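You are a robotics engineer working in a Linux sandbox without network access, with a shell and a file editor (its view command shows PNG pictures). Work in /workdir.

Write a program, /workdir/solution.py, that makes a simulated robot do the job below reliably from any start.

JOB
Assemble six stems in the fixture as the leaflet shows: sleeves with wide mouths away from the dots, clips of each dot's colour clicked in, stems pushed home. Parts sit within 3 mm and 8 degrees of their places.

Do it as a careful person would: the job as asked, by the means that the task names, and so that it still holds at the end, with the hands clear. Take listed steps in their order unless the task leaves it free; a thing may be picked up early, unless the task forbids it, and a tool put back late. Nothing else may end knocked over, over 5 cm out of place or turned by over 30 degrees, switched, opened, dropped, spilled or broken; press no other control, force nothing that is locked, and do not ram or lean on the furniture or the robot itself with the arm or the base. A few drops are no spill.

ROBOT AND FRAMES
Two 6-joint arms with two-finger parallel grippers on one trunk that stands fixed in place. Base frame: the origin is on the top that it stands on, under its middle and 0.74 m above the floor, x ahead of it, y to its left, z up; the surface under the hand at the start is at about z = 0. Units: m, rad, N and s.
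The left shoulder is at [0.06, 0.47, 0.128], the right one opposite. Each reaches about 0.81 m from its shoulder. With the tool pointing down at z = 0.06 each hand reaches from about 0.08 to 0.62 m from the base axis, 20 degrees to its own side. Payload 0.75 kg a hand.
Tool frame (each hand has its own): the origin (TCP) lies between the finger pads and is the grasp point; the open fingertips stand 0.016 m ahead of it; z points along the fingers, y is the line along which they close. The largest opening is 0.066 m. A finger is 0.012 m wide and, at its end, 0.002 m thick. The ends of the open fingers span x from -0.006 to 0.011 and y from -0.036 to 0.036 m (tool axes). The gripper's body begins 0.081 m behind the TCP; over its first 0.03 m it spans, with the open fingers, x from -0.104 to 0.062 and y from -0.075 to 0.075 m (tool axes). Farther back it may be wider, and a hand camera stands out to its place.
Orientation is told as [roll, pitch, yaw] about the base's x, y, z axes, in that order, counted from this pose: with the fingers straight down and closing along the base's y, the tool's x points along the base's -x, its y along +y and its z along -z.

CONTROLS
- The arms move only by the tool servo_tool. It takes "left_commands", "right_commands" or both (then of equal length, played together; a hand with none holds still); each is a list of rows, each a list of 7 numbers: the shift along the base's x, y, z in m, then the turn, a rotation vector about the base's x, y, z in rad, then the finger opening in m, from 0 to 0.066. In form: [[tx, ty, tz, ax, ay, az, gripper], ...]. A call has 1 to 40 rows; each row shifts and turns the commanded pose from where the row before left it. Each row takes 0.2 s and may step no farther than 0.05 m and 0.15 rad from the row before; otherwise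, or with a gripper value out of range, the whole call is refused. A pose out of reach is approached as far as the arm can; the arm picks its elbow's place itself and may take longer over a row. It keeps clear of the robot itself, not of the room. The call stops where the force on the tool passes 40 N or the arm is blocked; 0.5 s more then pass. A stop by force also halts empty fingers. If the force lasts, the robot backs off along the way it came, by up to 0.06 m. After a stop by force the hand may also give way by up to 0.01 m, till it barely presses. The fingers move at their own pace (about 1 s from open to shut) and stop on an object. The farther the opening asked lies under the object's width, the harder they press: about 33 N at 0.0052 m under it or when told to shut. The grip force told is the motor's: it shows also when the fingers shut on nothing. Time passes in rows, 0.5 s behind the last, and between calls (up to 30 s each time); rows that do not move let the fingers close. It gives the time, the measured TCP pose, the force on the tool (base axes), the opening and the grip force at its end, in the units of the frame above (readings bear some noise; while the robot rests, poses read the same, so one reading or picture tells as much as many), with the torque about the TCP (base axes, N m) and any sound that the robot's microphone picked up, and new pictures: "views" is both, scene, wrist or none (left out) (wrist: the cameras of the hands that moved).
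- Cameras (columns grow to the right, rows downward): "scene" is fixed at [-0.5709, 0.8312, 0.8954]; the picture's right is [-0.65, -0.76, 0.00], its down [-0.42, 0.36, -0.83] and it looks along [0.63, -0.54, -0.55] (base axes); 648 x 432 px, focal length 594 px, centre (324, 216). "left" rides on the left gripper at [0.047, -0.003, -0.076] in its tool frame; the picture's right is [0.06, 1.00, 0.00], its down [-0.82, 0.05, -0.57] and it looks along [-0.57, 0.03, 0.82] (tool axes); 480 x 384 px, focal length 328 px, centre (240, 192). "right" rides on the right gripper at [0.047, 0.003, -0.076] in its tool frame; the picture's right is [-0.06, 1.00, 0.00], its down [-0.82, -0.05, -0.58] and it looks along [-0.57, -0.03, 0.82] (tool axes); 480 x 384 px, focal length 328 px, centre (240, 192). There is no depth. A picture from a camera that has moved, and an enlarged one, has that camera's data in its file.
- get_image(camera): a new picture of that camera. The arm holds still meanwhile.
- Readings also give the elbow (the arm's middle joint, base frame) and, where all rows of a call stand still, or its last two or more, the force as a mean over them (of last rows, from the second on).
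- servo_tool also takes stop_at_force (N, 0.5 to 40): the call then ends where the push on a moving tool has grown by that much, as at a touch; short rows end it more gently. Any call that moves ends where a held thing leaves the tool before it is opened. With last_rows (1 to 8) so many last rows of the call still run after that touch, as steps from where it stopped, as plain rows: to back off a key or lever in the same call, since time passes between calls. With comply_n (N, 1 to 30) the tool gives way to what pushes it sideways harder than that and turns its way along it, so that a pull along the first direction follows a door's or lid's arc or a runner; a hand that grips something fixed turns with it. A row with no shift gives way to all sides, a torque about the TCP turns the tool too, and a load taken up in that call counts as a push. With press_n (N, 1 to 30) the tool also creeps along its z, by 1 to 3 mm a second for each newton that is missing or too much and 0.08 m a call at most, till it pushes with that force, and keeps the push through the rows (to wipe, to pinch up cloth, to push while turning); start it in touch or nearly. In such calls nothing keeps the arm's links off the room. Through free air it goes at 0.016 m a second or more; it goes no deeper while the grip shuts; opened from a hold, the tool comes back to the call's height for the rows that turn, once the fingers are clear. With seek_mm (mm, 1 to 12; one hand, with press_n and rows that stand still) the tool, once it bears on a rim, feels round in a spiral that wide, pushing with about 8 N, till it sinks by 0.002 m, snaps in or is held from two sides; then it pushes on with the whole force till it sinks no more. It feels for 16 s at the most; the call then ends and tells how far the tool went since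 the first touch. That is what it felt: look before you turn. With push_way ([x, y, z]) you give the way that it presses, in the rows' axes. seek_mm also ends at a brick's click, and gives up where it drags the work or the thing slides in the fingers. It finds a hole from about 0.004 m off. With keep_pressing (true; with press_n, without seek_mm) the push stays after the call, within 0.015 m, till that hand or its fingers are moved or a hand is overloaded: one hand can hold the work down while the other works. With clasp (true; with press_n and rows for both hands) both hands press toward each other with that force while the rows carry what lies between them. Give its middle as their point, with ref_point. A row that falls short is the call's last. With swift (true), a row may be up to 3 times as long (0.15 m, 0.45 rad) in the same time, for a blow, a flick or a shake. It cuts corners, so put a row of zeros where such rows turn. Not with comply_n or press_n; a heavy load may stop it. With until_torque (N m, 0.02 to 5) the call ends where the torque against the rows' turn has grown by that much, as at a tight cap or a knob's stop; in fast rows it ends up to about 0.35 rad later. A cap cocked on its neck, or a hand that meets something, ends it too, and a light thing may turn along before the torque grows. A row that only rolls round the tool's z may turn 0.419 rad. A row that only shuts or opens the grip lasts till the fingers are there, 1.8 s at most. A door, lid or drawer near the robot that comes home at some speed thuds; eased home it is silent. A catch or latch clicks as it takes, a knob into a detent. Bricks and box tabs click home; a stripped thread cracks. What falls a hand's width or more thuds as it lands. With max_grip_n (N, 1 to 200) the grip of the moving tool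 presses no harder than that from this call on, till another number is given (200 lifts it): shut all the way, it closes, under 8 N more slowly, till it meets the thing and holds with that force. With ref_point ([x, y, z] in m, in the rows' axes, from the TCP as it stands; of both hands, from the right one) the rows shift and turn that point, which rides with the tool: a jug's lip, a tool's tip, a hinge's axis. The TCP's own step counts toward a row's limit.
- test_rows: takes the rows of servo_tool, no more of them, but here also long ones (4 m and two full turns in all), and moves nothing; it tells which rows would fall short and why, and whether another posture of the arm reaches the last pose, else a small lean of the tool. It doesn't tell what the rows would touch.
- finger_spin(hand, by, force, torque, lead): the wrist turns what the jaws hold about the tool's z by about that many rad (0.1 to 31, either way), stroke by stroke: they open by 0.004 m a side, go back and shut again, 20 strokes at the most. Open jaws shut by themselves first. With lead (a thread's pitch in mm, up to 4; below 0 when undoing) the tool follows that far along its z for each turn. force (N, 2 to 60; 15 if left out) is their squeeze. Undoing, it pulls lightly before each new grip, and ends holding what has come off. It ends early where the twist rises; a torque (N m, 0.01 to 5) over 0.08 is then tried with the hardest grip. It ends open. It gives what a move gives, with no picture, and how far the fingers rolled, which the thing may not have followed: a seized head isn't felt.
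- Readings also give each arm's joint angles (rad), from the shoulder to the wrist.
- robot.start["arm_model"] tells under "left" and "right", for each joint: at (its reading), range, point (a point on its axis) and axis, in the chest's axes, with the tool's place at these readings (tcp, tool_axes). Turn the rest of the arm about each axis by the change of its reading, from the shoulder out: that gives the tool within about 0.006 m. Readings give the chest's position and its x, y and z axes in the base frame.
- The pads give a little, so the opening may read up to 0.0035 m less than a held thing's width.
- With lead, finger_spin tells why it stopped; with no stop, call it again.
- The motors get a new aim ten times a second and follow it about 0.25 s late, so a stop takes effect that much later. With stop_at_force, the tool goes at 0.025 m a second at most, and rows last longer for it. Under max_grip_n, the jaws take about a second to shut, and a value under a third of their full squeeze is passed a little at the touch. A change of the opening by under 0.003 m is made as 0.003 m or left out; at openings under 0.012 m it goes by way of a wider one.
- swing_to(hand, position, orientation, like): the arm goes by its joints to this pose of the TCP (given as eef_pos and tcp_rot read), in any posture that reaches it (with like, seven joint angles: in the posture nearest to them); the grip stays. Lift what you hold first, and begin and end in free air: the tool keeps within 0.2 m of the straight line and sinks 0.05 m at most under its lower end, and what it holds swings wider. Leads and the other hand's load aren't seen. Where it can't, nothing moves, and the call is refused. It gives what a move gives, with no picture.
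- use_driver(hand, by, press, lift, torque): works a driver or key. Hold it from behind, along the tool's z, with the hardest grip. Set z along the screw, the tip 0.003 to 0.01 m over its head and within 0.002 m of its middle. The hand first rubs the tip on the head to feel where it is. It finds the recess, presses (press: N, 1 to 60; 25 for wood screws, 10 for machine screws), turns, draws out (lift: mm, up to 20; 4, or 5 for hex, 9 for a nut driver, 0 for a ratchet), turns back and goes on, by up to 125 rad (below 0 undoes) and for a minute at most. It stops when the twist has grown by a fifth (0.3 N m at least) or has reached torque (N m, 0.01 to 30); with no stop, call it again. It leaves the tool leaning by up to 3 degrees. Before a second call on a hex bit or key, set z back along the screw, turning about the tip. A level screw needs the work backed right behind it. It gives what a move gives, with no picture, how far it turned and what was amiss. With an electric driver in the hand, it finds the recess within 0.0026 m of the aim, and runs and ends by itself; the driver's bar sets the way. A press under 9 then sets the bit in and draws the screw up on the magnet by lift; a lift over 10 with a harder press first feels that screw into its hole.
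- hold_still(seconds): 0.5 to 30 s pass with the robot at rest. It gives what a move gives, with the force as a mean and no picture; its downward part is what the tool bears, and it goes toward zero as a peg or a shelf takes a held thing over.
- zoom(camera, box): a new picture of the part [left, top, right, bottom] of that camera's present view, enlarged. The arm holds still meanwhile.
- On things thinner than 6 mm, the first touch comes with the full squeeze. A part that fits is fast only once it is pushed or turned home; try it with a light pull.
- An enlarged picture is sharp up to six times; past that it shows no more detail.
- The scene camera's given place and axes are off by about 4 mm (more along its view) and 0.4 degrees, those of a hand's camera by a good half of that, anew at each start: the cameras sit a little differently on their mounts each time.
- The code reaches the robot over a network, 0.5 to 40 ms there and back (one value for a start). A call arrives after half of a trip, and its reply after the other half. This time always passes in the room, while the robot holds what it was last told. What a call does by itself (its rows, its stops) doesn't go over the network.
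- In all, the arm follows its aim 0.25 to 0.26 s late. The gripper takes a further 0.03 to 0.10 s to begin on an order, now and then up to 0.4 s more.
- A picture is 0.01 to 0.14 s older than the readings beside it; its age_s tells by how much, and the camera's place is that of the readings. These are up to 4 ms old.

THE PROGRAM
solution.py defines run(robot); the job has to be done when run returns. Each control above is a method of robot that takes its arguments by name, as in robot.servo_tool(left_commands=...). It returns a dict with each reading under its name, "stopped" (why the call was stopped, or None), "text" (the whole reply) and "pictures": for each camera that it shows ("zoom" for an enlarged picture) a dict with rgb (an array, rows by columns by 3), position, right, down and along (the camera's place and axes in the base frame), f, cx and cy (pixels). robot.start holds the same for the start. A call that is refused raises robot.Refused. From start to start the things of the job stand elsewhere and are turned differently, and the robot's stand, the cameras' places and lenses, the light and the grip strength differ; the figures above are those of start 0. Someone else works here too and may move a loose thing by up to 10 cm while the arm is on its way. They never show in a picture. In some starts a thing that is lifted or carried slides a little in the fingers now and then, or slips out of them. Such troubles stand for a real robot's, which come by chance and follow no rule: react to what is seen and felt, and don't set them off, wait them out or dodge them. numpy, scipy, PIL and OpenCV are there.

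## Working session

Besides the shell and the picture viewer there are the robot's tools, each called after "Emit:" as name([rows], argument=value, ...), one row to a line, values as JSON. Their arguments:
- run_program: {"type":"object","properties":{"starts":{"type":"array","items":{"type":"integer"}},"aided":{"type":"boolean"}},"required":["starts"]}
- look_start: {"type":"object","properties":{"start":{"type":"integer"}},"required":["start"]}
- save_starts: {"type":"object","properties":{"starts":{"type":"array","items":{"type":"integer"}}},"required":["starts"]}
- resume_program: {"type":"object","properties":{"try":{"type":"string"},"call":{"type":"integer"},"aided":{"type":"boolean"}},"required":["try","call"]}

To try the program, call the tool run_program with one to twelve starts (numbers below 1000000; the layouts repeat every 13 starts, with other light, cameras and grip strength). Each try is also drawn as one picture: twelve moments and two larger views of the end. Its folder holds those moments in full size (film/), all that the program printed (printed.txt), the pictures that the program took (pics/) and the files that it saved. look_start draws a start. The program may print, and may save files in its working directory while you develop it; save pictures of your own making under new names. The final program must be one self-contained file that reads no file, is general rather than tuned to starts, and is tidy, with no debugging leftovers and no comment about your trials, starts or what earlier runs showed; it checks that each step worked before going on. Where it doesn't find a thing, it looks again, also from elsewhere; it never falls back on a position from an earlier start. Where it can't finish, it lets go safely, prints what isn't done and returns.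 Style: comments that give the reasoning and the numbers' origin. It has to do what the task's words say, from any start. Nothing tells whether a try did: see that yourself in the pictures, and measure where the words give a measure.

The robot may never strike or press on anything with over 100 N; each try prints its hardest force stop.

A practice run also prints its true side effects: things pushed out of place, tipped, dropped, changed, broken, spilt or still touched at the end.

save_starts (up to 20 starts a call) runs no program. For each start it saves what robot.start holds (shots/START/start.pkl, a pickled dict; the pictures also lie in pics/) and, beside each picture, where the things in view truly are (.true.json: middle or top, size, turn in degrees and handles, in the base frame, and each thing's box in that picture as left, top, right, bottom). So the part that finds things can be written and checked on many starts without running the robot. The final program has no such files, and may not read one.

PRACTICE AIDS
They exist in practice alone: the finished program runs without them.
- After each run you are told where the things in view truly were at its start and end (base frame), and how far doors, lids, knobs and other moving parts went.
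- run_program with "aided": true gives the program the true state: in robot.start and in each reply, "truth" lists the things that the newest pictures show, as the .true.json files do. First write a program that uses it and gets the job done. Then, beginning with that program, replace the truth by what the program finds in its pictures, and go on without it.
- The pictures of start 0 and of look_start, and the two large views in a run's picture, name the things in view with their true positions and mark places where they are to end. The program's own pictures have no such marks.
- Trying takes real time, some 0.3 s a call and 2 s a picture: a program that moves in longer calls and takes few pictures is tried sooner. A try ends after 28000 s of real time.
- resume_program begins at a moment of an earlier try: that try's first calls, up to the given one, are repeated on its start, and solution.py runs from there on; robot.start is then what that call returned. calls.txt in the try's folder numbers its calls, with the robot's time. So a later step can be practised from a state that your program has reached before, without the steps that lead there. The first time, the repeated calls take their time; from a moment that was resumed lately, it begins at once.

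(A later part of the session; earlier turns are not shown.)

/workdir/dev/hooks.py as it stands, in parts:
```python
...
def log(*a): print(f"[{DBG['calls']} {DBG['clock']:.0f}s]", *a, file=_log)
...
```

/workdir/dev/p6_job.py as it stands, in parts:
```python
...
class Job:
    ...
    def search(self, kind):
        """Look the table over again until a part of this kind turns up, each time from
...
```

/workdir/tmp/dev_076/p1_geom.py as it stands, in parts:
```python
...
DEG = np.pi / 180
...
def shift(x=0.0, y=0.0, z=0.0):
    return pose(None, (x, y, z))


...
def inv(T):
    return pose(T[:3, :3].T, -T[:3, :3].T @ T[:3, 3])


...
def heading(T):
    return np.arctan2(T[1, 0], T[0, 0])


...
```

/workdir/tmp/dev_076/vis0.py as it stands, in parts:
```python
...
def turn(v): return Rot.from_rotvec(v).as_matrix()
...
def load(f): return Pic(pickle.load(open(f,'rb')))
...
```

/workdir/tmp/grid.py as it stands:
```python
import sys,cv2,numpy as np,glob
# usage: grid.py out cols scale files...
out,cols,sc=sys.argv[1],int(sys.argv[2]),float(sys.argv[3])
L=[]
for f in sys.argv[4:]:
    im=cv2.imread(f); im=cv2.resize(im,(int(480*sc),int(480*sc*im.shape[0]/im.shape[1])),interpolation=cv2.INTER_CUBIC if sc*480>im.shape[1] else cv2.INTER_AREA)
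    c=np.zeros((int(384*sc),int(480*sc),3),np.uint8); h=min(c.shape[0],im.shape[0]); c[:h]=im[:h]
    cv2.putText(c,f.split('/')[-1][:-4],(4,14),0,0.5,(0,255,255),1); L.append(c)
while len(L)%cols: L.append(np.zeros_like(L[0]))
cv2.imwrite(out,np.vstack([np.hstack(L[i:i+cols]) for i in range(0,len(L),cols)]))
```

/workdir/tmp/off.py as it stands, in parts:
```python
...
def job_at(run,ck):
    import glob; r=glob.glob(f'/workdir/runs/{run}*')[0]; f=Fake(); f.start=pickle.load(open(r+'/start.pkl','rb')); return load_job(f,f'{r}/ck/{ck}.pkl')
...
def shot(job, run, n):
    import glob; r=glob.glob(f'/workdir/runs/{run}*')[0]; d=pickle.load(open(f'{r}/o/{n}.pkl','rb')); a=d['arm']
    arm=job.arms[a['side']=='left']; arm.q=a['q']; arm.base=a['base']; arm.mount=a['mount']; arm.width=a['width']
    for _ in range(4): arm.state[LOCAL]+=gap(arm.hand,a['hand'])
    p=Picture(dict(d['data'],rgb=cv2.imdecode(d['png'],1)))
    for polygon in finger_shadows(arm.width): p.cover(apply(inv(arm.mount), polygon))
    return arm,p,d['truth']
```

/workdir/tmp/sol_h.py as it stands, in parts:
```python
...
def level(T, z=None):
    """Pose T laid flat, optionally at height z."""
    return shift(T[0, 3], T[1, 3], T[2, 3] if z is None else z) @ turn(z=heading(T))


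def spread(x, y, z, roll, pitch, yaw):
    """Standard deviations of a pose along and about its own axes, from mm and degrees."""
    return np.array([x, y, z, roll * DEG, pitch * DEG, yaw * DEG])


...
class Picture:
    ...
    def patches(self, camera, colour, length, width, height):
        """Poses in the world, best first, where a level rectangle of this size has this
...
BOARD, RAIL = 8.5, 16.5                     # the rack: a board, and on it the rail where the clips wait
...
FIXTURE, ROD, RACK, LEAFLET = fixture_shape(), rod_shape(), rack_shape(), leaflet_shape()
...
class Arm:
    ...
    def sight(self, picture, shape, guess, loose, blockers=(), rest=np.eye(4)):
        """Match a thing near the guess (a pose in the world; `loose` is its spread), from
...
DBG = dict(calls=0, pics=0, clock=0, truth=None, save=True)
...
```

```bash
cd /workdir; grep -n "PREPARED" runs/079_start311/log.txt | cut -c1-900; grep -n "match other" runs/079_start311/log.txt | cut -c1-160; sed -n 1702,1748p runs/079_start311/log.txt | grep -v "match clip" | cut -c1-230; sed -n 2210,2284p runs/079_start311/log.txt | grep -v "match clip" | cut -c1-200
```

```text
612:[67 154s] PREPARED rbgbgr 18 (369.2,4.5,0.6|0.0,0.0,1.2) (370.4,3.0,0.5|0.0,0.1,0.6) [('sl', 75, -168, 12, 0.66), ('sl', 110, -441, 12, 0.61), ('sl', 145, -352, 12, 0.61), ('sl', 11, -388, 12, 0.63), ('sl', -160, -440, 12, 0.59), ('gr', -196, -320, 20, 0.7), ('re', -252, -141, 20, 0.72), ('re', -240, -178, 20, 0.74), ('gr', -207, -286, 20, 0.72), ('bl', -218, -250, 20, 0.73), ('bl', -229, -214, 20, 0.75), ('st', 188, 422, 6, 0.78), ('st', 59, 229, 6, 0.76), ('st', -21, 342, 5, 0.76), ('st', -132, 289, 6, 0.75), ('st', -76, 327, 6, 0.78), ('st', -234, 265, 6, 0.74), ('sl', -206, 88, 12, 0.59)]
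5:[3 3s]    match other pic3 score 0.98 n 106 d [ 2.8  0.8 -5.6 -0.2  0.  -0. ] wh 1.00 m 98.4 0.09s
6:[4 3s]    match other pic4 score 0.98 n 106 d [-0.   1.   2.2  0.2  0.1  0.3] wh 1.00 m 99.7 0.07s
68:[18 34s]    match other pic18 score 0.53 n 144 d [-1.1 -4.   3.  -0.1 -0.1  4.1] wh 0.95 m 38.5 0.06s
73:[19 34s]    match other pic18 score 0.53 n 144 d [-1.1 -4.   3.  -0.1 -0.1  4.1] wh 0.95 m 38.5 0.05s
78:[20 34s]    match other pic18 score 0.53 n 144 d [-1.1 -4.   3.  -0.1 -0.1  4.1] wh 0.95 m 38.5 0.05s
83:[21 34s]    match other pic18 score 0.53 n 144 d [-1.1 -4.   3.  -0.1 -0.1  4.1] wh 0.95 m 38.5 0.05s
88:[22 34s]    match other pic18 score 0.53 n 144 d [-1.1 -4.   3.  -0.1 -0.1  4.1] wh 0.95 m 38.5 0.05s
93:[23 34s]    match other pic18 score 0.53 n 144 d [-1.1 -4.   3.  -0.1 -0.1  4.1] wh 0.95 m 38.5 0.05s
297:[35 82s]    match other pic35 score 0.66 n 127 d [ 0.1  1.1 -0.6 -0.  -0.1  5.6] wh 0.84 m 52.9 0.07s
302:[36 82s]    match other pic35 score 0.66 n 127 d [ 0.1  1.1 -0.6 -0.  -0.1  5.6] wh 0.84 m 52.9 0.05s
307:[37 82s]    match other pic35 score 0.66 n 127 d [ 0.1  1.1 -0.6 -0.  -0.1  5.6] wh 0.84 m 52.9 0.05s
312:[38 82s]    match other pic35 score 0.66 n 127 d [ 0.1  1.1 -0.6 -0.  -0.1  5.6] wh 0.84 m 52.9 0.05s
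317:[39 82s]    match other pic35 score 0.66 n 127 d [ 0.1  1.1 -0.6 -0.  -0.1  5.6] wh 0.84 m 52.9 0.05s
322:[40 82s]    match other pic35 score 0.66 n 127 d [ 0.1  1.1 -0.6 -0.  -0.1  5.6] wh 0.84 m 52.9 0.05s
330:[43 89s]    match other pic43 score 0.75 n 73 d [-5.6  3.9  0.1  0.   0.  -4.8] wh 0.48 m 40.2 0.06s
335:[44 89s]    match other pic43 score 0.75 n 73 d [-5.6  3.9  0.1  0.   0.  -4.8] wh 0.48 m 40.2 0.05s
[491 762s]  CHOSE ('green clip', '(-207.2,-286.2,20.0|0.0,0.0,-74.6)', 'right', 1.2, '(1.3,0.0,-0.7|0.0,-15.0,0.0)', 'SHUNT')
[492 768s]   r 28 [-231.9 -274.2    6. ] g66  -> [ 160.6 -275.3  126.6] F [2.6, 4.3, 0.2] w65.9 
[492 768s]   go (-211.9,-269.2,90.0|-0.0,-15.0,-74.6) off [ 1.4 -0.3 15.6]
[493 768s]   located (-203.1,-287.1,20.0|0.3,0.0,-74.0) score 0.75 hand (-210.5,-269.5,105.9|-2.2,-17.3,-74.3)
[494 770s]   r 5 [  6.6 -12.3 -61.7] g66  -> [ 164.7 -285.7   69.1] F [-0.8, 0.9, 2.6] w65.9 
[494 770s]   go (-204.9,-280.9,48.3|0.0,-15.0,-74.0) off [-1.3  2.1  0.6]
[495 770s]   located (-202.9,-286.5,20.0|0.6,-0.0,-73.5) score 0.71 hand (-206.2,-278.9,48.9|-0.1,-15.0,-74.2)
[496 772s]   r 4 [  2.6  -4.9 -14.2] g24  -> [ 166.2 -290.5   55.1] F [-1.2, 0.7, 3.3] w23.4 
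[496 772s]   go (-203.7,-283.8,34.7|0.0,-15.0,-73.5) off [-1.1  0.1  0.2]
[497 773s]   r 2 [ 1.6 -1.9 -7. ] g24  -> [ 169.1 -292.4   48.2] F [0.0, 1.7, 3.0] w23.4 
[497 773s]   go (-203.2,-285.5,28.0|0.0,-15.0,-73.5) off [1.3 0.  0.1]
[498 774s]   r 4 [-0.6 -2.3 -8.8] g24  -> [ 168.7 -295.7   38.3] F [0.3, 2.3, 2.7] w23.4 
[498 774s]   go (-202.5,-287.7,19.3|0.0,-15.0,-73.5) off [ 0.2 -0.9 -1.1]
[499 776s]   r 1 [0. 0. 0.] g0 {'max_grip_n': 8} -> [ 168.7 -297.    37.3] F [0.4, -0.2, 2.6] w10.4 
[500 777s]   r 4 [ 1.1  2.9 19.9] g0  -> [ 168.6 -298.4   52.7] F [-0.4, -0.4, -4.7] w10.4 
[500 777s]   go (-202.3,-290.1,33.2|0.1,-15.2,-73.4) off [ 0.1 -1.6 -0.7]
[501 779s]   r 6 [-5.9 22.2 57.7] g0  -> [ 166.1 -276.3  108.2] F [0.0, -1.1, -4.0] w10.4 
[501 779s]   go (-207.9,-269.6,90.0|0.0,-15.0,-73.5) off [ 3.3  0.  -2.1]
[502 781s]   r 7 [ -8.6   7.2 -39.4] g0  -> [ 157.  -264.4   77.4] F [1.5, 0.8, 2.0] w10.4 
[502 781s]   go (-213.6,-258.3,55.0|0.0,-15.2,-44.0) off [-1.3  1.8  2.7]
[503 783s]   r 5 [  9.4  -9.1 -37.9] g0  -> [ 164.5 -271.6   38.9] F [-1.2, 0.8, 2.9] w10.4 
[503 783s]   go (-206.8,-264.9,20.0|0.0,-15.2,-44.0) off [-0.9  1.5 -0.6]
[504 784s]   r 3 [  4.7  -5.1 -10.3] g0  -> [ 165.6 -272.3   35.2] F [-8.9, 1.1, 29.2] w11.2 
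[504 784s]   go (-203.0,-268.6,9.2|0.0,-15.2,-44.0) off [-3.6  4.7  6.7]
[505 786s]   r 6 [ 0.5 -0.4 -5.3] g0  -> [ 165.8 -272.5   35.4] F [-1.0, -1.6, 3.3] w10.8 {'stopped': 'stopped in row 6 (right hand): the force on the tool passed its limit at 43 N (the readings are from after the stop); the comma
[505 786s] MISHAP the right arm was stopped
[506 787s]   r 5 [-8.   9.1 41.7] g0  -> [ 159.5 -268.8   73.9] F [0.9, 0.3, -4.1] w10.4 
[506 787s]   go (-214.2,-257.5,55.0|1.0,-14.5,-43.6) off [ 1.9 -2.9 -0.5]
[507 789s]   r 5 [17.7 16.6 31.6] g0  -> [ 175.3 -247.9  107.7] F [-2.7, -5.2, -1.5] w10.4 
[507 789s]   go (-194.9,-243.7,90.0|0.0,-15.2,-43.6) off [-1.   3.5 -1.8]
[508 791s]   r 6 [ 14.6 -19.5 -71. ] g0  -> [ 191.4 -262.7   41.1] F [0.0, 0.7, 3.2] w10.4 
[508 791s]   go (-181.1,-256.8,20.0|0.0,-15.2,-43.6) off [1.  2.2 1.9]
[509 792s]   r 3 [  2.9  -5.7 -12.7] g0  -> [ 192.8 -268.    28.5] F [-2.0, 1.5, 5.7] w10.4 
[509 792s]   go (-177.3,-260.5,9.2|0.0,-15.2,-43.6) off [-1.5  0.5  0.1]
[510 794s]   r 3 [ 1.6 -0.5 -5.1] g0  -> [ 193. -268.   28.] F [-5.0, -1.4, 29.4] w10.8 
[510 794s]   go (-177.3,-260.5,4.2|0.0,-15.2,-43.6) off [-1.3  0.5  4.6]
[511 794s]   r 1 [-1.   2.7  7. ] g0  -> [ 193.1 -268.    28.3] F [-1.5, -1.2, 5.5] w10.4 
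[512 795s]   r 1 [ 0.2 -0.2  0.6] g0  -> [ 193.1 -268.1   28.4] F [-0.5, 1.7, 2.4] w10.4 
[513 796s]   r 1 [0. 0. 0.] g24 {'max_grip_n': 200} -> [ 194.6 -268.4   28.3] F [0.9, 3.5, 2.7] w23.8 
[514 798s]   r 5 [-4.9  8.5 32.3] g24  -> [ 188.6 -266.1   55. ] F [0.5, -0.7, -5.2] w23.8 
[514 798s]   go (-182.9,-255.0,38.0|0.8,-15.5,-44.4) off [ 0.4 -3.2 -2.3]
[514 798s]  CHOSE ('green clip', '(-179.9,-258.0,3.5|0.0,0.0,-43.6)', 'right', 0.0, '(-2.0,0.0,-0.0|0.0,23.0,0.0)', 'square')
[627 975s]  CHOSE ('red clip', '(-239.8,-177.6,20.0|0.0,0.0,-74.0)', 'right', 2.0, '(0.0,0.0,-2.0|0.0,0.0,0.0)', 'SHUNT')
[628 978s]   r 12 [-305. -178.    7.] g66  -> [ 136.4 -187.5  125.6] F [2.9, 4.9, 0.0] w65.9 
[628 978s]   go (-239.8,-177.6,90.0|0.0,0.0,-74.0) off [ 3.8  1.9 17.4]
[629 978s]   located (-237.4,-180.1,20.0|-0.2,-0.0,-75.1) score 0.69 hand (-236.1,-175.7,107.3|1.2,0.7,-73.5)
[630 980s]   r 5 [  0.3  -3.6 -64.4] g66  -> [ 133.6 -189.    66.1] F [-0.3, 0.4, 2.1] w65.9 
[630 980s]   go (-237.4,-180.1,48.0|0.0,0.0,-75.1) off [-1.7  2.6 -0.4]
[631 980s]   located (-237.3,-179.9,20.0|0.3,-0.0,-75.2) score 0.70 hand (-239.1,-177.5,47.8|-0.2,-0.2,-74.9)
[632 981s]   r 3 [  1.7  -2.4 -13.9] g24  -> [ 135.5 -192.    51.6] F [-0.7, 1.6, 2.3] w24.5 
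[632 981s]   go (-237.3,-179.9,34.0|0.0,0.0,-75.2) off [ 0.2 -0.5 -0.6]
[633 982s]   r 3 [-0.2  0.6 -6.4] g24  -> [ 135.7 -191.2   45. ] F [-0.2, 0.9, 2.8] w24.5 
[633 982s]   go (-237.3,-179.9,27.0|0.0,0.0,-75.2) off [ 0.4  0.2 -0.2]
[634 984s]   r 3 [-0.3 -0.2 -8.9] g24  -> [ 135.7 -191.7   36.3] F [-0.5, 1.0, 2.6] w24.5 
[634 984s]   go (-237.3,-179.9,18.0|0.0,0.0,-75.2) off [ 0.4 -0.2  0.2]
[635 985s]   r 1 [0. 0. 0.] g0 {'max_grip_n': 8} -> [ 134.9 -192.4   35.4] F [-0.9, 2.3, 3.8] w10.4 
[636 986s]   r 4 [ 0.4  4.5 22.8] g0  -> [ 134.  -193.3   49.9] F [0.1, -0.3, -4.1] w10.4 
[636 986s]   go (-237.8,-180.9,33.3|-0.3,0.1,-75.0) off [-0.9 -1.1 -1.7]
[637 988s]   r 5 [ 1.2  2.  58.5] g0  -> [ 135.9 -190.4  108.4] F [0.5, 0.8, -4.1] w10.4 
[637 988s]   go (-237.3,-179.9,90.0|0.0,0.0,-75.2) off [ 0.7  0.9 -0. ]
[638 990s]   r 7 [ 3.2  0.2 -5.2] g0  -> [ 138.7 -189.9  108. ] F [-2.4, -5.2, -1.0] w10.4 
[638 990s]   go (-236.2,-178.9,90.0|-0.0,0.1,-45.1) off [ 1.  -0.5 -0.4]
[639 992s]   r 6 [ -3.5  -2.  -72.5] g0  -> [ 137.7 -188.7   37.2] F [0.5, 0.8, 2.1] w10.4 
[639 992s]   go (-236.3,-178.8,20.8|-0.0,0.1,-45.1) off [-0.   0.9 -1.7]
[640 993s]   r 4 [ 0.  -0.8 -9.8] g0  -> [ 138.1 -187.1   34. ] F [0.8, -3.4, 18.9] w10.4 
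[640 993s]   go (-236.3,-178.8,9.3|-0.0,0.1,-45.1) off [0.4 2.5 6.7]
[641 995s]   r 5 [ 0.3  0.4 -5.2] g0  -> [ 138.4 -186.3   33.4] F [-1.3, -6.1, 30.4] w10.8 
[641 995s]   go (-236.3,-178.8,4.3|-0.0,0.1,-45.1) off [ 0.7  3.4 11.1]
[642 996s]   r 1 [ 1.9  5.1 15.1] g0  -> [ 138.2 -186.1   33.7] F [-2.5, -2.5, 0.8] w10.4 
[643 996s]   r 1 [-0.4 -0.3  0. ] g0  -> [ 138.2 -186.4   33.8] F [-2.3, -5.1, 0.1] w10.4 
[644 997s]   r 1 [0. 0. 0.] g24 {'max_grip_n': 200} -> [ 138.1 -186.8   33.6] F [-2.5, -4.2, 0.8] w24.5 
[645 999s]   r 5 [ 0.7  2.2 34.6] g24  -> [ 137.8 -187.6   64.1] F [0.1, 0.1, -4.7] w24.5 
[645 999s]   go (-235.8,-176.3,45.5|0.4,0.5,-44.8) off [-0.3 -0.7  0.3]
[645 999s]  CHOSE ('red clip', '(-236.9,-178.2,3.5|0.0,0.0,-45.1)', 'right', 0.0, '(-2.5,0.0,0.5|0.0,30.0,0.0)', 'square')
[646 1000s]   r 3 [ 0.2 -0.1 44.3] g66  -> [ 138.5 -185.6  110.5] F [0.4, 0.1, -4.1] w65.9 
[646 1000s]   go (-235.9,-177.1,90.0|-0.1,0.3,-44.8) off [0.5 2.  2. ]
[647 1002s]   r 8 [ 33.2 -39.2  -6.5] g66  -> [ 172.1 -220.1  107.6] F [4.5, 4.9, 0.2] w65.9 
[647 1002s]   go (-203.6,-211.6,90.0|0.0,30.0,-45.1) off [0.4 1.8 0.3]
[648 1002s]   located (-241.3,-170.3,3.5|0.2,0.0,-45.1) score 0.62 hand (-203.1,-209.9,90.2|0.1,30.3,-45.4)
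[649 1005s]   r 5 [-31.4  31.6 -64.6] g66  -> [ 141.9 -192.4   48.3] F [1.2, 0.6, 2.8] w65.9 
[649 1005s]   go (-232.5,-179.1,30.0|0.0,30.0,-45.1) off [-0.5 -3.5  0.9]
[650 1005s]   located (-239.2,-171.9,3.6|0.1,-0.0,-45.0) score 0.65 hand (-233.3,-182.3,30.4|-0.0,30.3,-45.7)
[651 1007s]   r 4 [  0.7  10.3 -10. ] g24  -> [ 140.8 -185.7   36.1] F [-2.2, -7.1, 8.3] w24.5 
[651 1007s]   go (-235.3,-175.8,17.9|-0.0,30.0,-45.0) off [ 1.  -0.1  0.4]
[652 1008s]   r 1 [ 0.6 -1.3  1.7] g24  -> [ 140.8 -185.5   36.2] F [-3.1, -4.8, 4.8] w24.5 
[652 1008s] MISHAP something is in the way to the red clip
[653 1009s]   r 7 [ 32.  -28.7  74.5] g24  -> [ 170.1 -212.   105.1] F [-1.7, 1.0, -2.9] w24.1 
```

```bash
cd /workdir; ls runs/079_start311/o | grep jpg | sed 's/.jpg//' | sort -n | tr '\n' ' ' | cut -c1-1500
```

```text
3 4 6 8 10 12 14 16 18 19 20 21 22 23 24 26 28 30 31 32 35 36 37 38 39 40 41 43 44 45 48 50 52 54 56 58 60 62 65 67 69 71 81 95 99 101 109 112 118 129 131 133 148 152 172 174 176 188 192 219 230 233 235 243 254 256 258 270 281 284 286 295 307 309 311 320 332 334 336 353 355 364 376 378 380 388 391 401 412 414 431 433 441 444 450 462 464 472 475 483 493 495 517 519 521 528 530 537 539 546 548 565 567 569 588 590 594 596 598 606 609 618 629 631 648 650 655 657 659 661 668 670 677 679 681 700 702 704 706 708 728 730 732 738 740 746 748 754 756 762 764 770 772 778 780 786 788 794 796 
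```

```bash
cd /workdir; O=runs/079_start311/o; python3 tmp/grid.py tmp/a.png 3 1.1 $O/18.jpg $O/35.jpg $O/43.jpg $O/517.jpg $O/648.jpg $O/786.jpg
```

```text
(no output)
```

View /workdir/tmp/a.png

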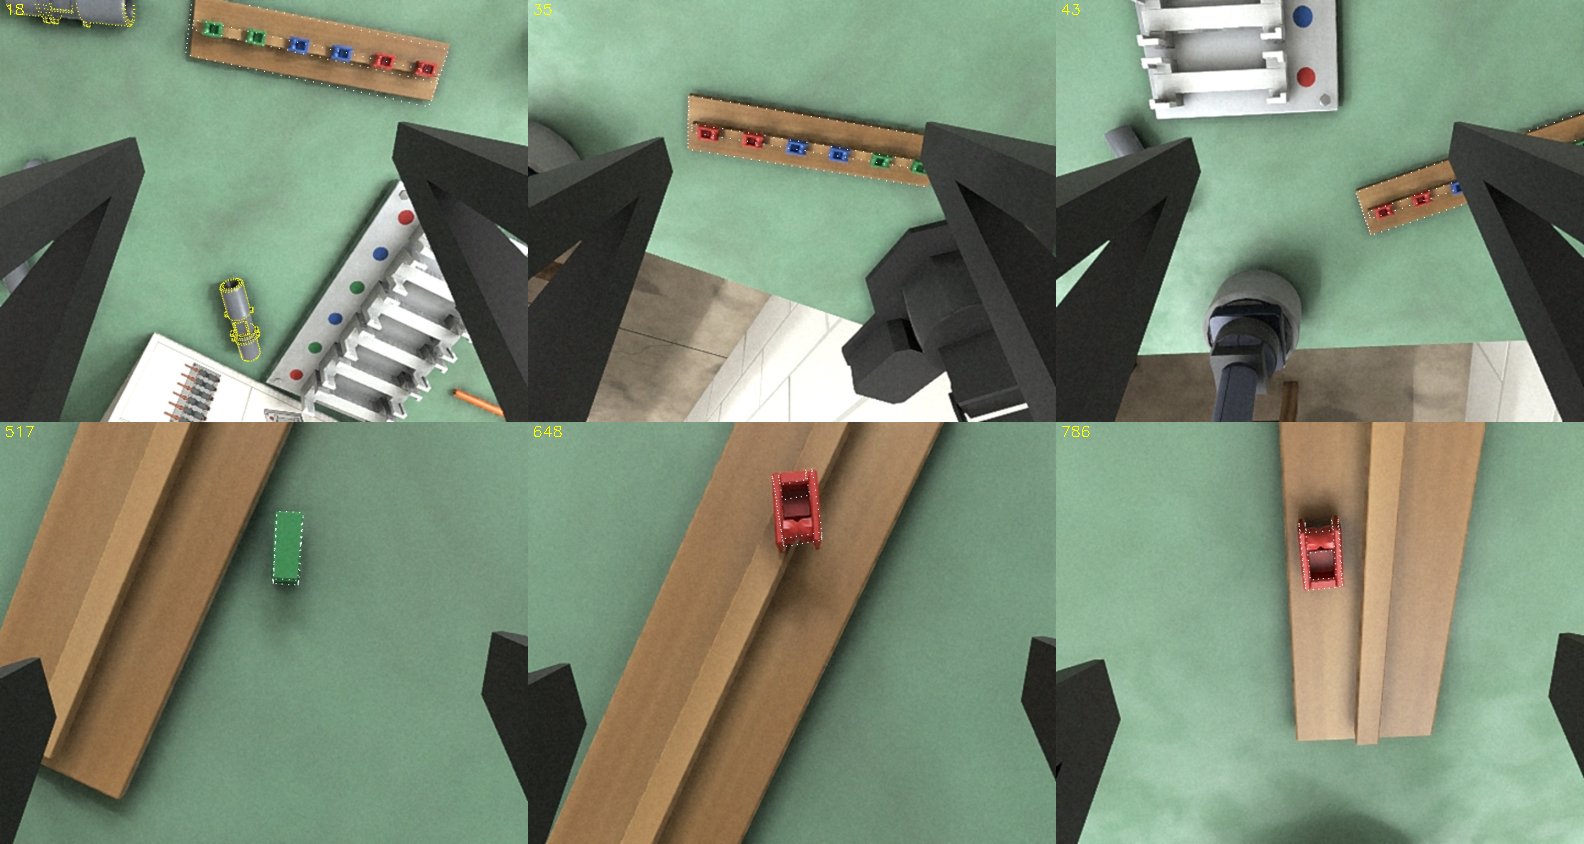

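```bash
cd /workdir/tmp; cat off.py | head -30; cat > rk.py <<'E'
import glob,pickle,re,numpy as np,sys
from off import *
rows=[]
for d in sorted(glob.glob('/workdir/runs/0[567]*')):
    try: L=open(d+'/log.txt').read()
    except: continue
    pics=sorted({int(m) for m in re.findall(r'match other pic(\d+)',L)}-{3,4})
    for n in pics:
        try: p=pickle.load(open(f'{d}/o/{n}.pkl','rb'))
        except: continue
        if not p['arm']: continue
        ms=[m for m in p['ms'] if m['name']=='other']
        if not ms: continue
        m=ms[0]; a=p['arm']; T=inv(a['base'])@a['hand']@a['mount']@m['pose']
        wh=float(re.search(rf'match other pic{n} .* wh ([\d.]+)',L).group(1))
        t=[t for t in (p['truth'] or []) if 'board' in t['name']]
        if t:
            R=shift(*np.array(t[0]['centre'])*1000)@turn(z=t[0]['yaw']*DEG); e=inv(R)@T
            rows.append((m['score'],wh,e[0,3],e[1,3],(heading(e)/DEG+90)%180-90,d[-12:],n))
rows.sort()
print(len(rows))
for r in rows:
    if r[0]<0.72 or r[1]<0.55 or abs(r[2])>8 or abs(r[3])>6: print('%.2f %.2f  %6.1f %6.1f %5.1f'%r[:5],*r[5:])
print(np.percentile([r[0] for r in rows],[5,25,50,75]))
E
python3 rk.py
```

```text
import sys,pickle,os; os.chdir('/workdir/tmp'); sys.path.insert(0,'/workdir/tmp')
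from sol_h import *
class Fake:
    class Refused(Exception): pass
def job_at(run,ck):
    import glob; r=glob.glob(f'/workdir/runs/{run}*')[0]; f=Fake(); f.start=pickle.load(open(r+'/start.pkl','rb')); return load_job(f,f'{r}/ck/{ck}.pkl')
Fake.test_rows=lambda s,**k: dict(text='every row is in reach')

def shot(job, run, n):
    import glob; r=glob.glob(f'/workdir/runs/{run}*')[0]; d=pickle.load(open(f'{r}/o/{n}.pkl','rb')); a=d['arm']
    arm=job.arms[a['side']=='left']; arm.q=a['q']; arm.base=a['base']; arm.mount=a['mount']; arm.width=a['width']
    for _ in range(4): arm.state[LOCAL]+=gap(arm.hand,a['hand'])
    p=Picture(dict(d['data'],rgb=cv2.imdecode(d['png'],1)))
    for polygon in finger_shadows(arm.width): p.cover(apply(inv(arm.mount), polygon))
    return arm,p,d['truth']
3
0.78 0.46     2.4   -0.6  -1.7 060_start228 44
[0.77 0.77 0.78 0.81]
```

```bash
cd /workdir/tmp; cat > rk.py <<'E'
import glob,pickle,re,numpy as np,sys
from off import *
allr=[]
for d in sorted(glob.glob('/workdir/runs/0[67]*')):
    try: L=open(d+'/log.txt').read()
    except: continue
    pics=sorted({int(m) for m in re.findall(r'match other pic(\d+)',L)}-{3,4})
    rows=[]
    for n in pics:
        try: p=pickle.load(open(f'{d}/o/{n}.pkl','rb'))
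        except: continue
        if not p['arm']: continue
        ms=[m for m in p['ms'] if m['name']=='other']
        if not ms: continue
        m=ms[0]; a=p['arm']; T=a['hand']@a['mount']@m['pose']
        wh=float(re.search(rf'match other pic{n} .* wh ([\d.]+)',L).group(1))
        rows.append((m['score'],wh,T,n))
    if not rows: continue
    ref=max(rows,key=lambda r:r[0]*r[1])[2]
    out=[]
    for s,w,T,n in rows:
        e=inv(ref)@T; out.append('%d: %.2f %.2f (%.0f %.0f %.0f)'%(n,s,w,e[0,3],e[1,3],(heading(e)/DEG+90)%180-90))
    print(d[-12:], 'OK ' if any(r[0]>.7 and r[1]>.5 for r in rows) else 'BAD',' | '.join(out))
E
python3 rk.py
```

```text
060_start220 OK  18: 0.52 0.98 (-1 -6 -2) | 34: 0.81 0.84 (0 0 0) | 42: 0.66 0.47 (-0 -6 2)
060_start221 OK  18: 0.76 1.00 (-2 1 0) | 30: 0.79 1.00 (3 -1 0) | 39: 0.73 0.73 (0 -1 -0) | 46: 0.81 0.62 (1 -2 0) | 438: 0.48 0.92 (-0 -7 -3) | 447: 0.46 0.88 (1 -7 -4) | 522: 0.83 0.97 (-0 -1 -0) | 627: 0.85 1.00 (0 0 -0)
060_start222 OK  18: 0.79 1.00 (-2 -2 -0) | 30: 0.79 1.00 (0 0 -0) | 39: 0.75 0.83 (0 -2 -0) | 47: 0.80 0.55 (1 -3 -0) | 398: 0.77 1.00 (-0 -2 -0)
060_start223 OK  18: 0.83 0.96 (0 0 -0) | 30: 0.78 1.00 (1 -3 0) | 39: 0.78 0.63 (-1 -1 0)
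060_start224 OK  18: 0.79 0.62 (-0 -0 0) | 36: 0.75 0.68 (2 1 0) | 489: 0.84 0.83 (0 0 -0)
060_start225 OK  18: 0.74 1.00 (1 -3 -0) | 30: 0.75 1.00 (0 0 0) | 37: 0.69 0.71 (1 -5 -0)
060_start226 OK  18: 0.81 1.00 (0 0 0) | 37: 0.77 0.80 (-1 -2 0) | 44: 0.35 0.65 (45 -6 7) | 403: 0.45 0.72 (43 -9 -0)
060_start227 OK  18: 0.80 0.97 (0 0 0) | 30: 0.82 0.87 (-0 2 0) | 39: 0.77 0.74 (-0 -0 -0) | 45: 0.75 0.65 (-0 -2 0)
060_start228 OK  18: 0.79 1.00 (0 0 -0) | 30: 0.52 1.00 (1 -7 -3) | 39: 0.76 0.57 (-2 -2 0) | 44: 0.78 0.46 (1 -0 -0)
060_start229 OK  18: 0.81 0.92 (0 -1 -0) | 30: 0.80 1.00 (0 0 -0) | 37: 0.79 0.61 (1 -1 0) | 353: 0.80 0.84 (1 -1 0) | 447: 0.78 0.81 (0 -1 -0)
060_start231 OK  18: 0.79 0.70 (0 0 0) | 34: 0.77 0.59 (1 -0 -0)
060_start232 OK  18: 0.83 1.00 (0 0 -0) | 30: 0.79 1.00 (1 -0 0) | 38: 0.83 0.56 (-1 -1 0)
064_start233 OK  18: 0.53 0.93 (0 -4 -2) | 34: 0.78 0.83 (0 0 0) | 42: 0.76 0.45 (-1 -3 1)
064_start234 OK  18: 0.75 1.00 (0 0 -0) | 30: 0.74 1.00 (4 -2 0) | 37: 0.69 0.74 (1 -1 -0) | 44: 0.71 0.63 (2 -3 -0)
064_start235 OK  18: 0.79 1.00 (-2 -1 -0) | 30: 0.79 1.00 (0 0 0) | 39: 0.74 0.75 (0 -1 -0) | 47: 0.82 0.55 (2 -2 -0)
064_start236 OK  18: 0.78 1.00 (-1 1 -0) | 30: 0.79 1.00 (0 0 0) | 39: 0.75 0.61 (-3 -1 -0) | 44: 0.45 0.73 (78 -8 0)
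064_start237 OK  18: 0.78 0.62 (-3 2 -0) | 36: 0.78 0.64 (0 2 -0) | 471: 0.82 0.68 (0 0 0) | 524: 0.84 0.53 (-3 2 -0)
064_start238 OK  18: 0.78 0.71 (-1 2 0) | 29: 0.75 1.00 (-5 5 0) | 36: 0.76 0.78 (0 1 0) | 497: 0.77 1.00 (0 -1 0) | 500: 0.85 0.97 (0 0 0)
064_start239 OK  18: 0.83 1.00 (0 0 0) | 30: 0.78 1.00 (1 -3 0) | 37: 0.79 0.90 (-2 -1 -0)
064_start240 OK  18: 0.83 0.97 (-1 -2 -0) | 30: 0.83 0.99 (0 0 0) | 39: 0.79 0.75 (-0 -2 0) | 45: 0.67 0.79 (35 -3 0)
064_start241 OK  18: 0.73 1.00 (0 0 0) | 30: 0.45 1.00 (1 -5 -2) | 39: 0.73 0.55 (-3 -2 -0)
064_start242 OK  18: 0.79 0.92 (-1 -2 -0) | 30: 0.79 1.00 (0 0 -0) | 39: 0.79 0.60 (-2 -2 -0)
064_start243 OK  18: 0.73 1.00 (-3 0 -0) | 30: 0.76 1.00 (0 0 -0) | 39: 0.73 0.71 (-1 -0 -0) | 46: 0.76 0.56 (-1 -1 -0)
064_start244 OK  18: 0.77 0.70 (-1 -2 -0) | 29: 0.80 1.00 (0 0 -0) | 34: 0.75 0.58 (0 -2 -0) | 486: 0.85 0.83 (-2 -2 -0) | 495: 0.82 0.75 (-11 -2 -0)
075_start245 OK  18: 0.80 1.00 (0 0 0) | 30: 0.78 1.00 (-1 -1 0) | 37: 0.78 0.51 (-1 -1 0)
075_start246 OK  18: 0.48 0.98 (-2 -7 -1) | 34: 0.73 0.84 (0 0 -0) | 41: 0.62 0.45 (-0 -5 2) | 436: 0.47 0.62 (-11 -15 -6)
075_start247 OK  18: 0.80 1.00 (0 0 -0) | 30: 0.77 1.00 (3 -1 0) | 39: 0.77 0.75 (-1 -2 -0) | 47: 0.80 0.63 (1 -2 0)
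075_start248 OK  19: 0.80 1.00 (0 0 0) | 31: 0.79 1.00 (2 1 0) | 40: 0.73 0.71 (1 0 -0) | 48: 0.81 0.54 (3 -0 -0)
075_start249 OK  18: 0.82 0.99 (0 0 0) | 30: 0.80 1.00 (1 -0 0) | 39: 0.82 0.58 (-1 -1 -0)
075_start250 OK  18: 0.76 0.60 (-1 -3 0) | 29: 0.76 1.00 (0 0 0) | 34: 0.70 0.66 (2 -2 0) | 385: 0.81 0.76 (-1 -3 0) | 388: 0.72 0.77 (-1 -3 0)
075_start251 OK  18: 0.82 1.00 (1 -2 -0) | 30: 0.83 1.00 (0 0 -0) | 37: 0.84 0.73 (1 -3 -0)
075_start252 OK  18: 0.85 1.00 (0 0 -0) | 30: 0.81 1.00 (0 -4 0) | 37: 0.80 0.88 (-1 -1 -0)
075_start253 OK  18: 0.77 1.00 (-1 -1 0) | 30: 0.80 0.99 (0 0 0) | 39: 0.76 0.81 (0 -1 0) | 46: 0.66 0.83 (36 -3 0)
075_start254 OK  18: 0.83 1.00 (0 0 0) | 30: 0.53 1.00 (0 -7 -3) | 39: 0.45 0.57 (-0 -2 -3) | 44: 0.61 0.46 (-1 -7 -0)
075_start255 OK  18: 0.74 0.93 (-0 -2 -0) | 30: 0.76 1.00 (0 0 -0) | 38: 0.76 0.63 (-1 -3 -0) | 381: 0.76 0.81 (-0 -1 -0)
075_start256 OK  18: 0.77 1.00 (-2 1 -0) | 30: 0.79 1.00 (0 0 0) | 39: 0.75 0.69 (-1 -1 -0) | 46: 0.78 0.55 (-1 -1 -0)
079_start301 OK  18: 0.77 1.00 (-2 1 -0) | 30: 0.77 1.00 (0 0 0) | 39: 0.77 0.63 (-3 -0 -0) | 44: 0.52 0.45 (-3 1 -5)
079_start311 BAD 18: 0.53 0.95 (-3 -5 -2) | 35: 0.66 0.84 (0 0 -0) | 43: 0.75 0.48 (0 -3 1)
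```

```bash
cd /workdir; cp solution.py tmp/sol_h.py; cd tmp; cat > rk2.py <<'E'
from off import *
import time
DBG['save']=False
cases=[('079_start311',18),('079_start311',35),('079_start311',43),('075_start246',18),('075_start246',41),('075_start246',436),('060_start220',18),('064_start233',18),('064_start241',30),('075_start254',30),('075_start254',39),('060_start228',30),('060_start221',438),('060_start221',447),('060_start226',44),('060_start226',403),('064_start236',44),('064_start240',45),('075_start253',46),('075_start253',30)]
for run,n in cases:
    job=job_at(run,'sleeve0'); arm,p,t=shot(job,run,n)
    patch=level(p.patches(arm.camera,'wood',230,50,BOARD)[0],0)
    out=[]
    for y,a in ((0,0),(-5,0),(5,0),(0,-2.5),(0,2.5)):
        s=arm.sight(p,RACK,patch@shift(y=y)@turn(z=a*DEG),spread(15,4,0,0,0,2)); e=inv(patch)@s.pose
        out.append('%.2f %.2f (%.0f %.0f %.1f)'%(s.score,s.whole,e[0,3],e[1,3],heading(e)/DEG))
    print(run[-3:],n,' | '.join(out))
E
python3 rk2.py
```

```text
311 18 0.53 0.95 (-2 -3 4.0) | 0.51 0.95 (2 -4 4.3) | 0.53 0.95 (-2 -2 4.0) | 0.39 0.95 (2 -6 1.5) | 0.76 0.95 (2 -1 5.7)
311 35 0.66 0.84 (-0 1 5.6) | 0.63 0.84 (-1 -1 5.3) | 0.62 0.84 (0 2 5.0) | 0.43 0.86 (2 -2 1.2) | 0.77 0.84 (0 1 5.7)
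311 43 0.75 0.48 (-6 3 -4.7) | 0.66 0.48 (-6 1 -3.7) | 0.81 0.47 (-5 5 -5.5) | 0.75 0.48 (-6 3 -4.7) | 0.66 0.48 (-6 1 -3.7)
246 18 0.48 0.98 (1 -3 4.3) | 0.48 0.98 (1 -4 4.2) | 0.49 0.98 (2 -2 4.3) | 0.36 0.98 (2 -6 1.8) | 0.75 0.98 (1 -2 5.7)
246 41 0.62 0.45 (-9 2 -3.4) | 0.62 0.45 (-9 1 -3.3) | 0.71 0.43 (-8 5 -4.8) | 0.77 0.43 (-8 5 -5.7) | 0.62 0.45 (-9 2 -3.3)
246 436 0.46 0.62 (-4 -1 -0.8) | 0.57 0.63 (-6 -1 5.0) | 0.59 0.64 (-4 3 5.2) | 0.49 0.63 (-5 1 1.3) | 0.58 0.64 (-5 1 5.2)
220 18 0.52 0.98 (3 -3 4.1) | 0.51 0.98 (3 -4 3.7) | 0.71 0.98 (2 -0 5.5) | 0.43 0.97 (2 -5 2.0) | 0.82 0.98 (2 -1 5.7)
233 18 0.53 0.93 (5 -1 4.2) | 0.53 0.93 (5 -2 4.1) | 0.52 0.93 (5 -1 4.1) | 0.40 0.92 (5 -3 1.9) | 0.79 0.93 (5 -0 5.7)
241 30 0.45 1.00 (-1 1 2.6) | 0.45 1.00 (-1 -2 2.6) | 0.45 1.00 (-1 3 2.7) | 0.37 1.00 (-2 0 0.0) | 0.75 1.00 (-1 2 5.0)
254 30 0.53 1.00 (-1 -0 2.4) | 0.53 1.00 (-0 -3 2.5) | 0.52 1.00 (0 2 2.7) | 0.46 1.00 (-1 -2 0.6) | 0.78 1.00 (-1 2 5.2)
254 39 0.44 0.57 (1 -0 1.6) | 0.39 0.56 (1 -3 0.2) | 0.78 0.57 (1 1 4.9) | 0.48 0.57 (0 -0 2.8) | 0.78 0.57 (1 -0 5.0)
228 30 0.52 1.00 (-1 -2 2.2) | 0.52 1.00 (-0 -4 2.1) | 0.53 1.00 (-1 0 2.2) | 0.46 1.00 (-0 -3 0.9) | 0.78 1.00 (-1 0 5.1)
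221 438 0.48 0.92 (-1 3 4.6) | 0.48 0.90 (-5 0 4.2) | 0.48 0.92 (-1 5 4.4) | 0.39 0.89 (-1 1 2.0) | 0.76 0.93 (-6 5 7.8)
221 447 0.47 0.87 (-0 3 4.6) | 0.47 0.87 (-0 1 4.3) | 0.47 0.89 (0 6 4.7) | 0.40 0.84 (0 1 1.6) | 0.50 0.90 (0 2 6.5)
226 44 0.35 0.65 (42 1 -3.2) | 0.32 0.73 (41 -7 0.4) | 0.33 0.70 (43 -3 -1.3) | 0.35 0.63 (42 2 -6.4) | 0.34 0.70 (43 -4 -1.3)
226 403 0.45 0.72 (43 -4 0.7) | 0.50 0.62 (3 -5 0.8) | 0.71 0.70 (42 4 0.7) | 0.50 0.62 (3 -4 0.8) | 0.68 0.68 (39 3 0.7)
236 44 0.42 1.00 (1 5 -0.3) | 0.37 1.00 (2 4 -3.5) | 0.41 1.00 (2 7 -0.2) | 0.41 1.00 (1 5 -0.5) | 0.41 1.00 (2 5 -0.0)
240 45 0.67 0.79 (34 1 1.7) | 0.67 0.77 (28 0 1.8) | 0.77 0.66 (-0 2 1.7) | 0.77 0.66 (-1 1 1.7) | 0.77 0.66 (-1 0 1.8)
253 46 0.66 0.83 (38 -2 1.6) | 0.66 0.83 (37 -3 1.7) | 0.74 0.69 (4 -1 1.6) | 0.74 0.69 (4 -2 1.6) | 0.66 0.83 (38 -1 1.6)
253 30 0.80 0.99 (1 -1 1.5) | 0.80 0.99 (1 -3 1.5) | 0.80 0.99 (1 1 1.5) | 0.80 0.99 (1 -1 1.4) | 0.80 0.99 (1 -1 1.5)
```

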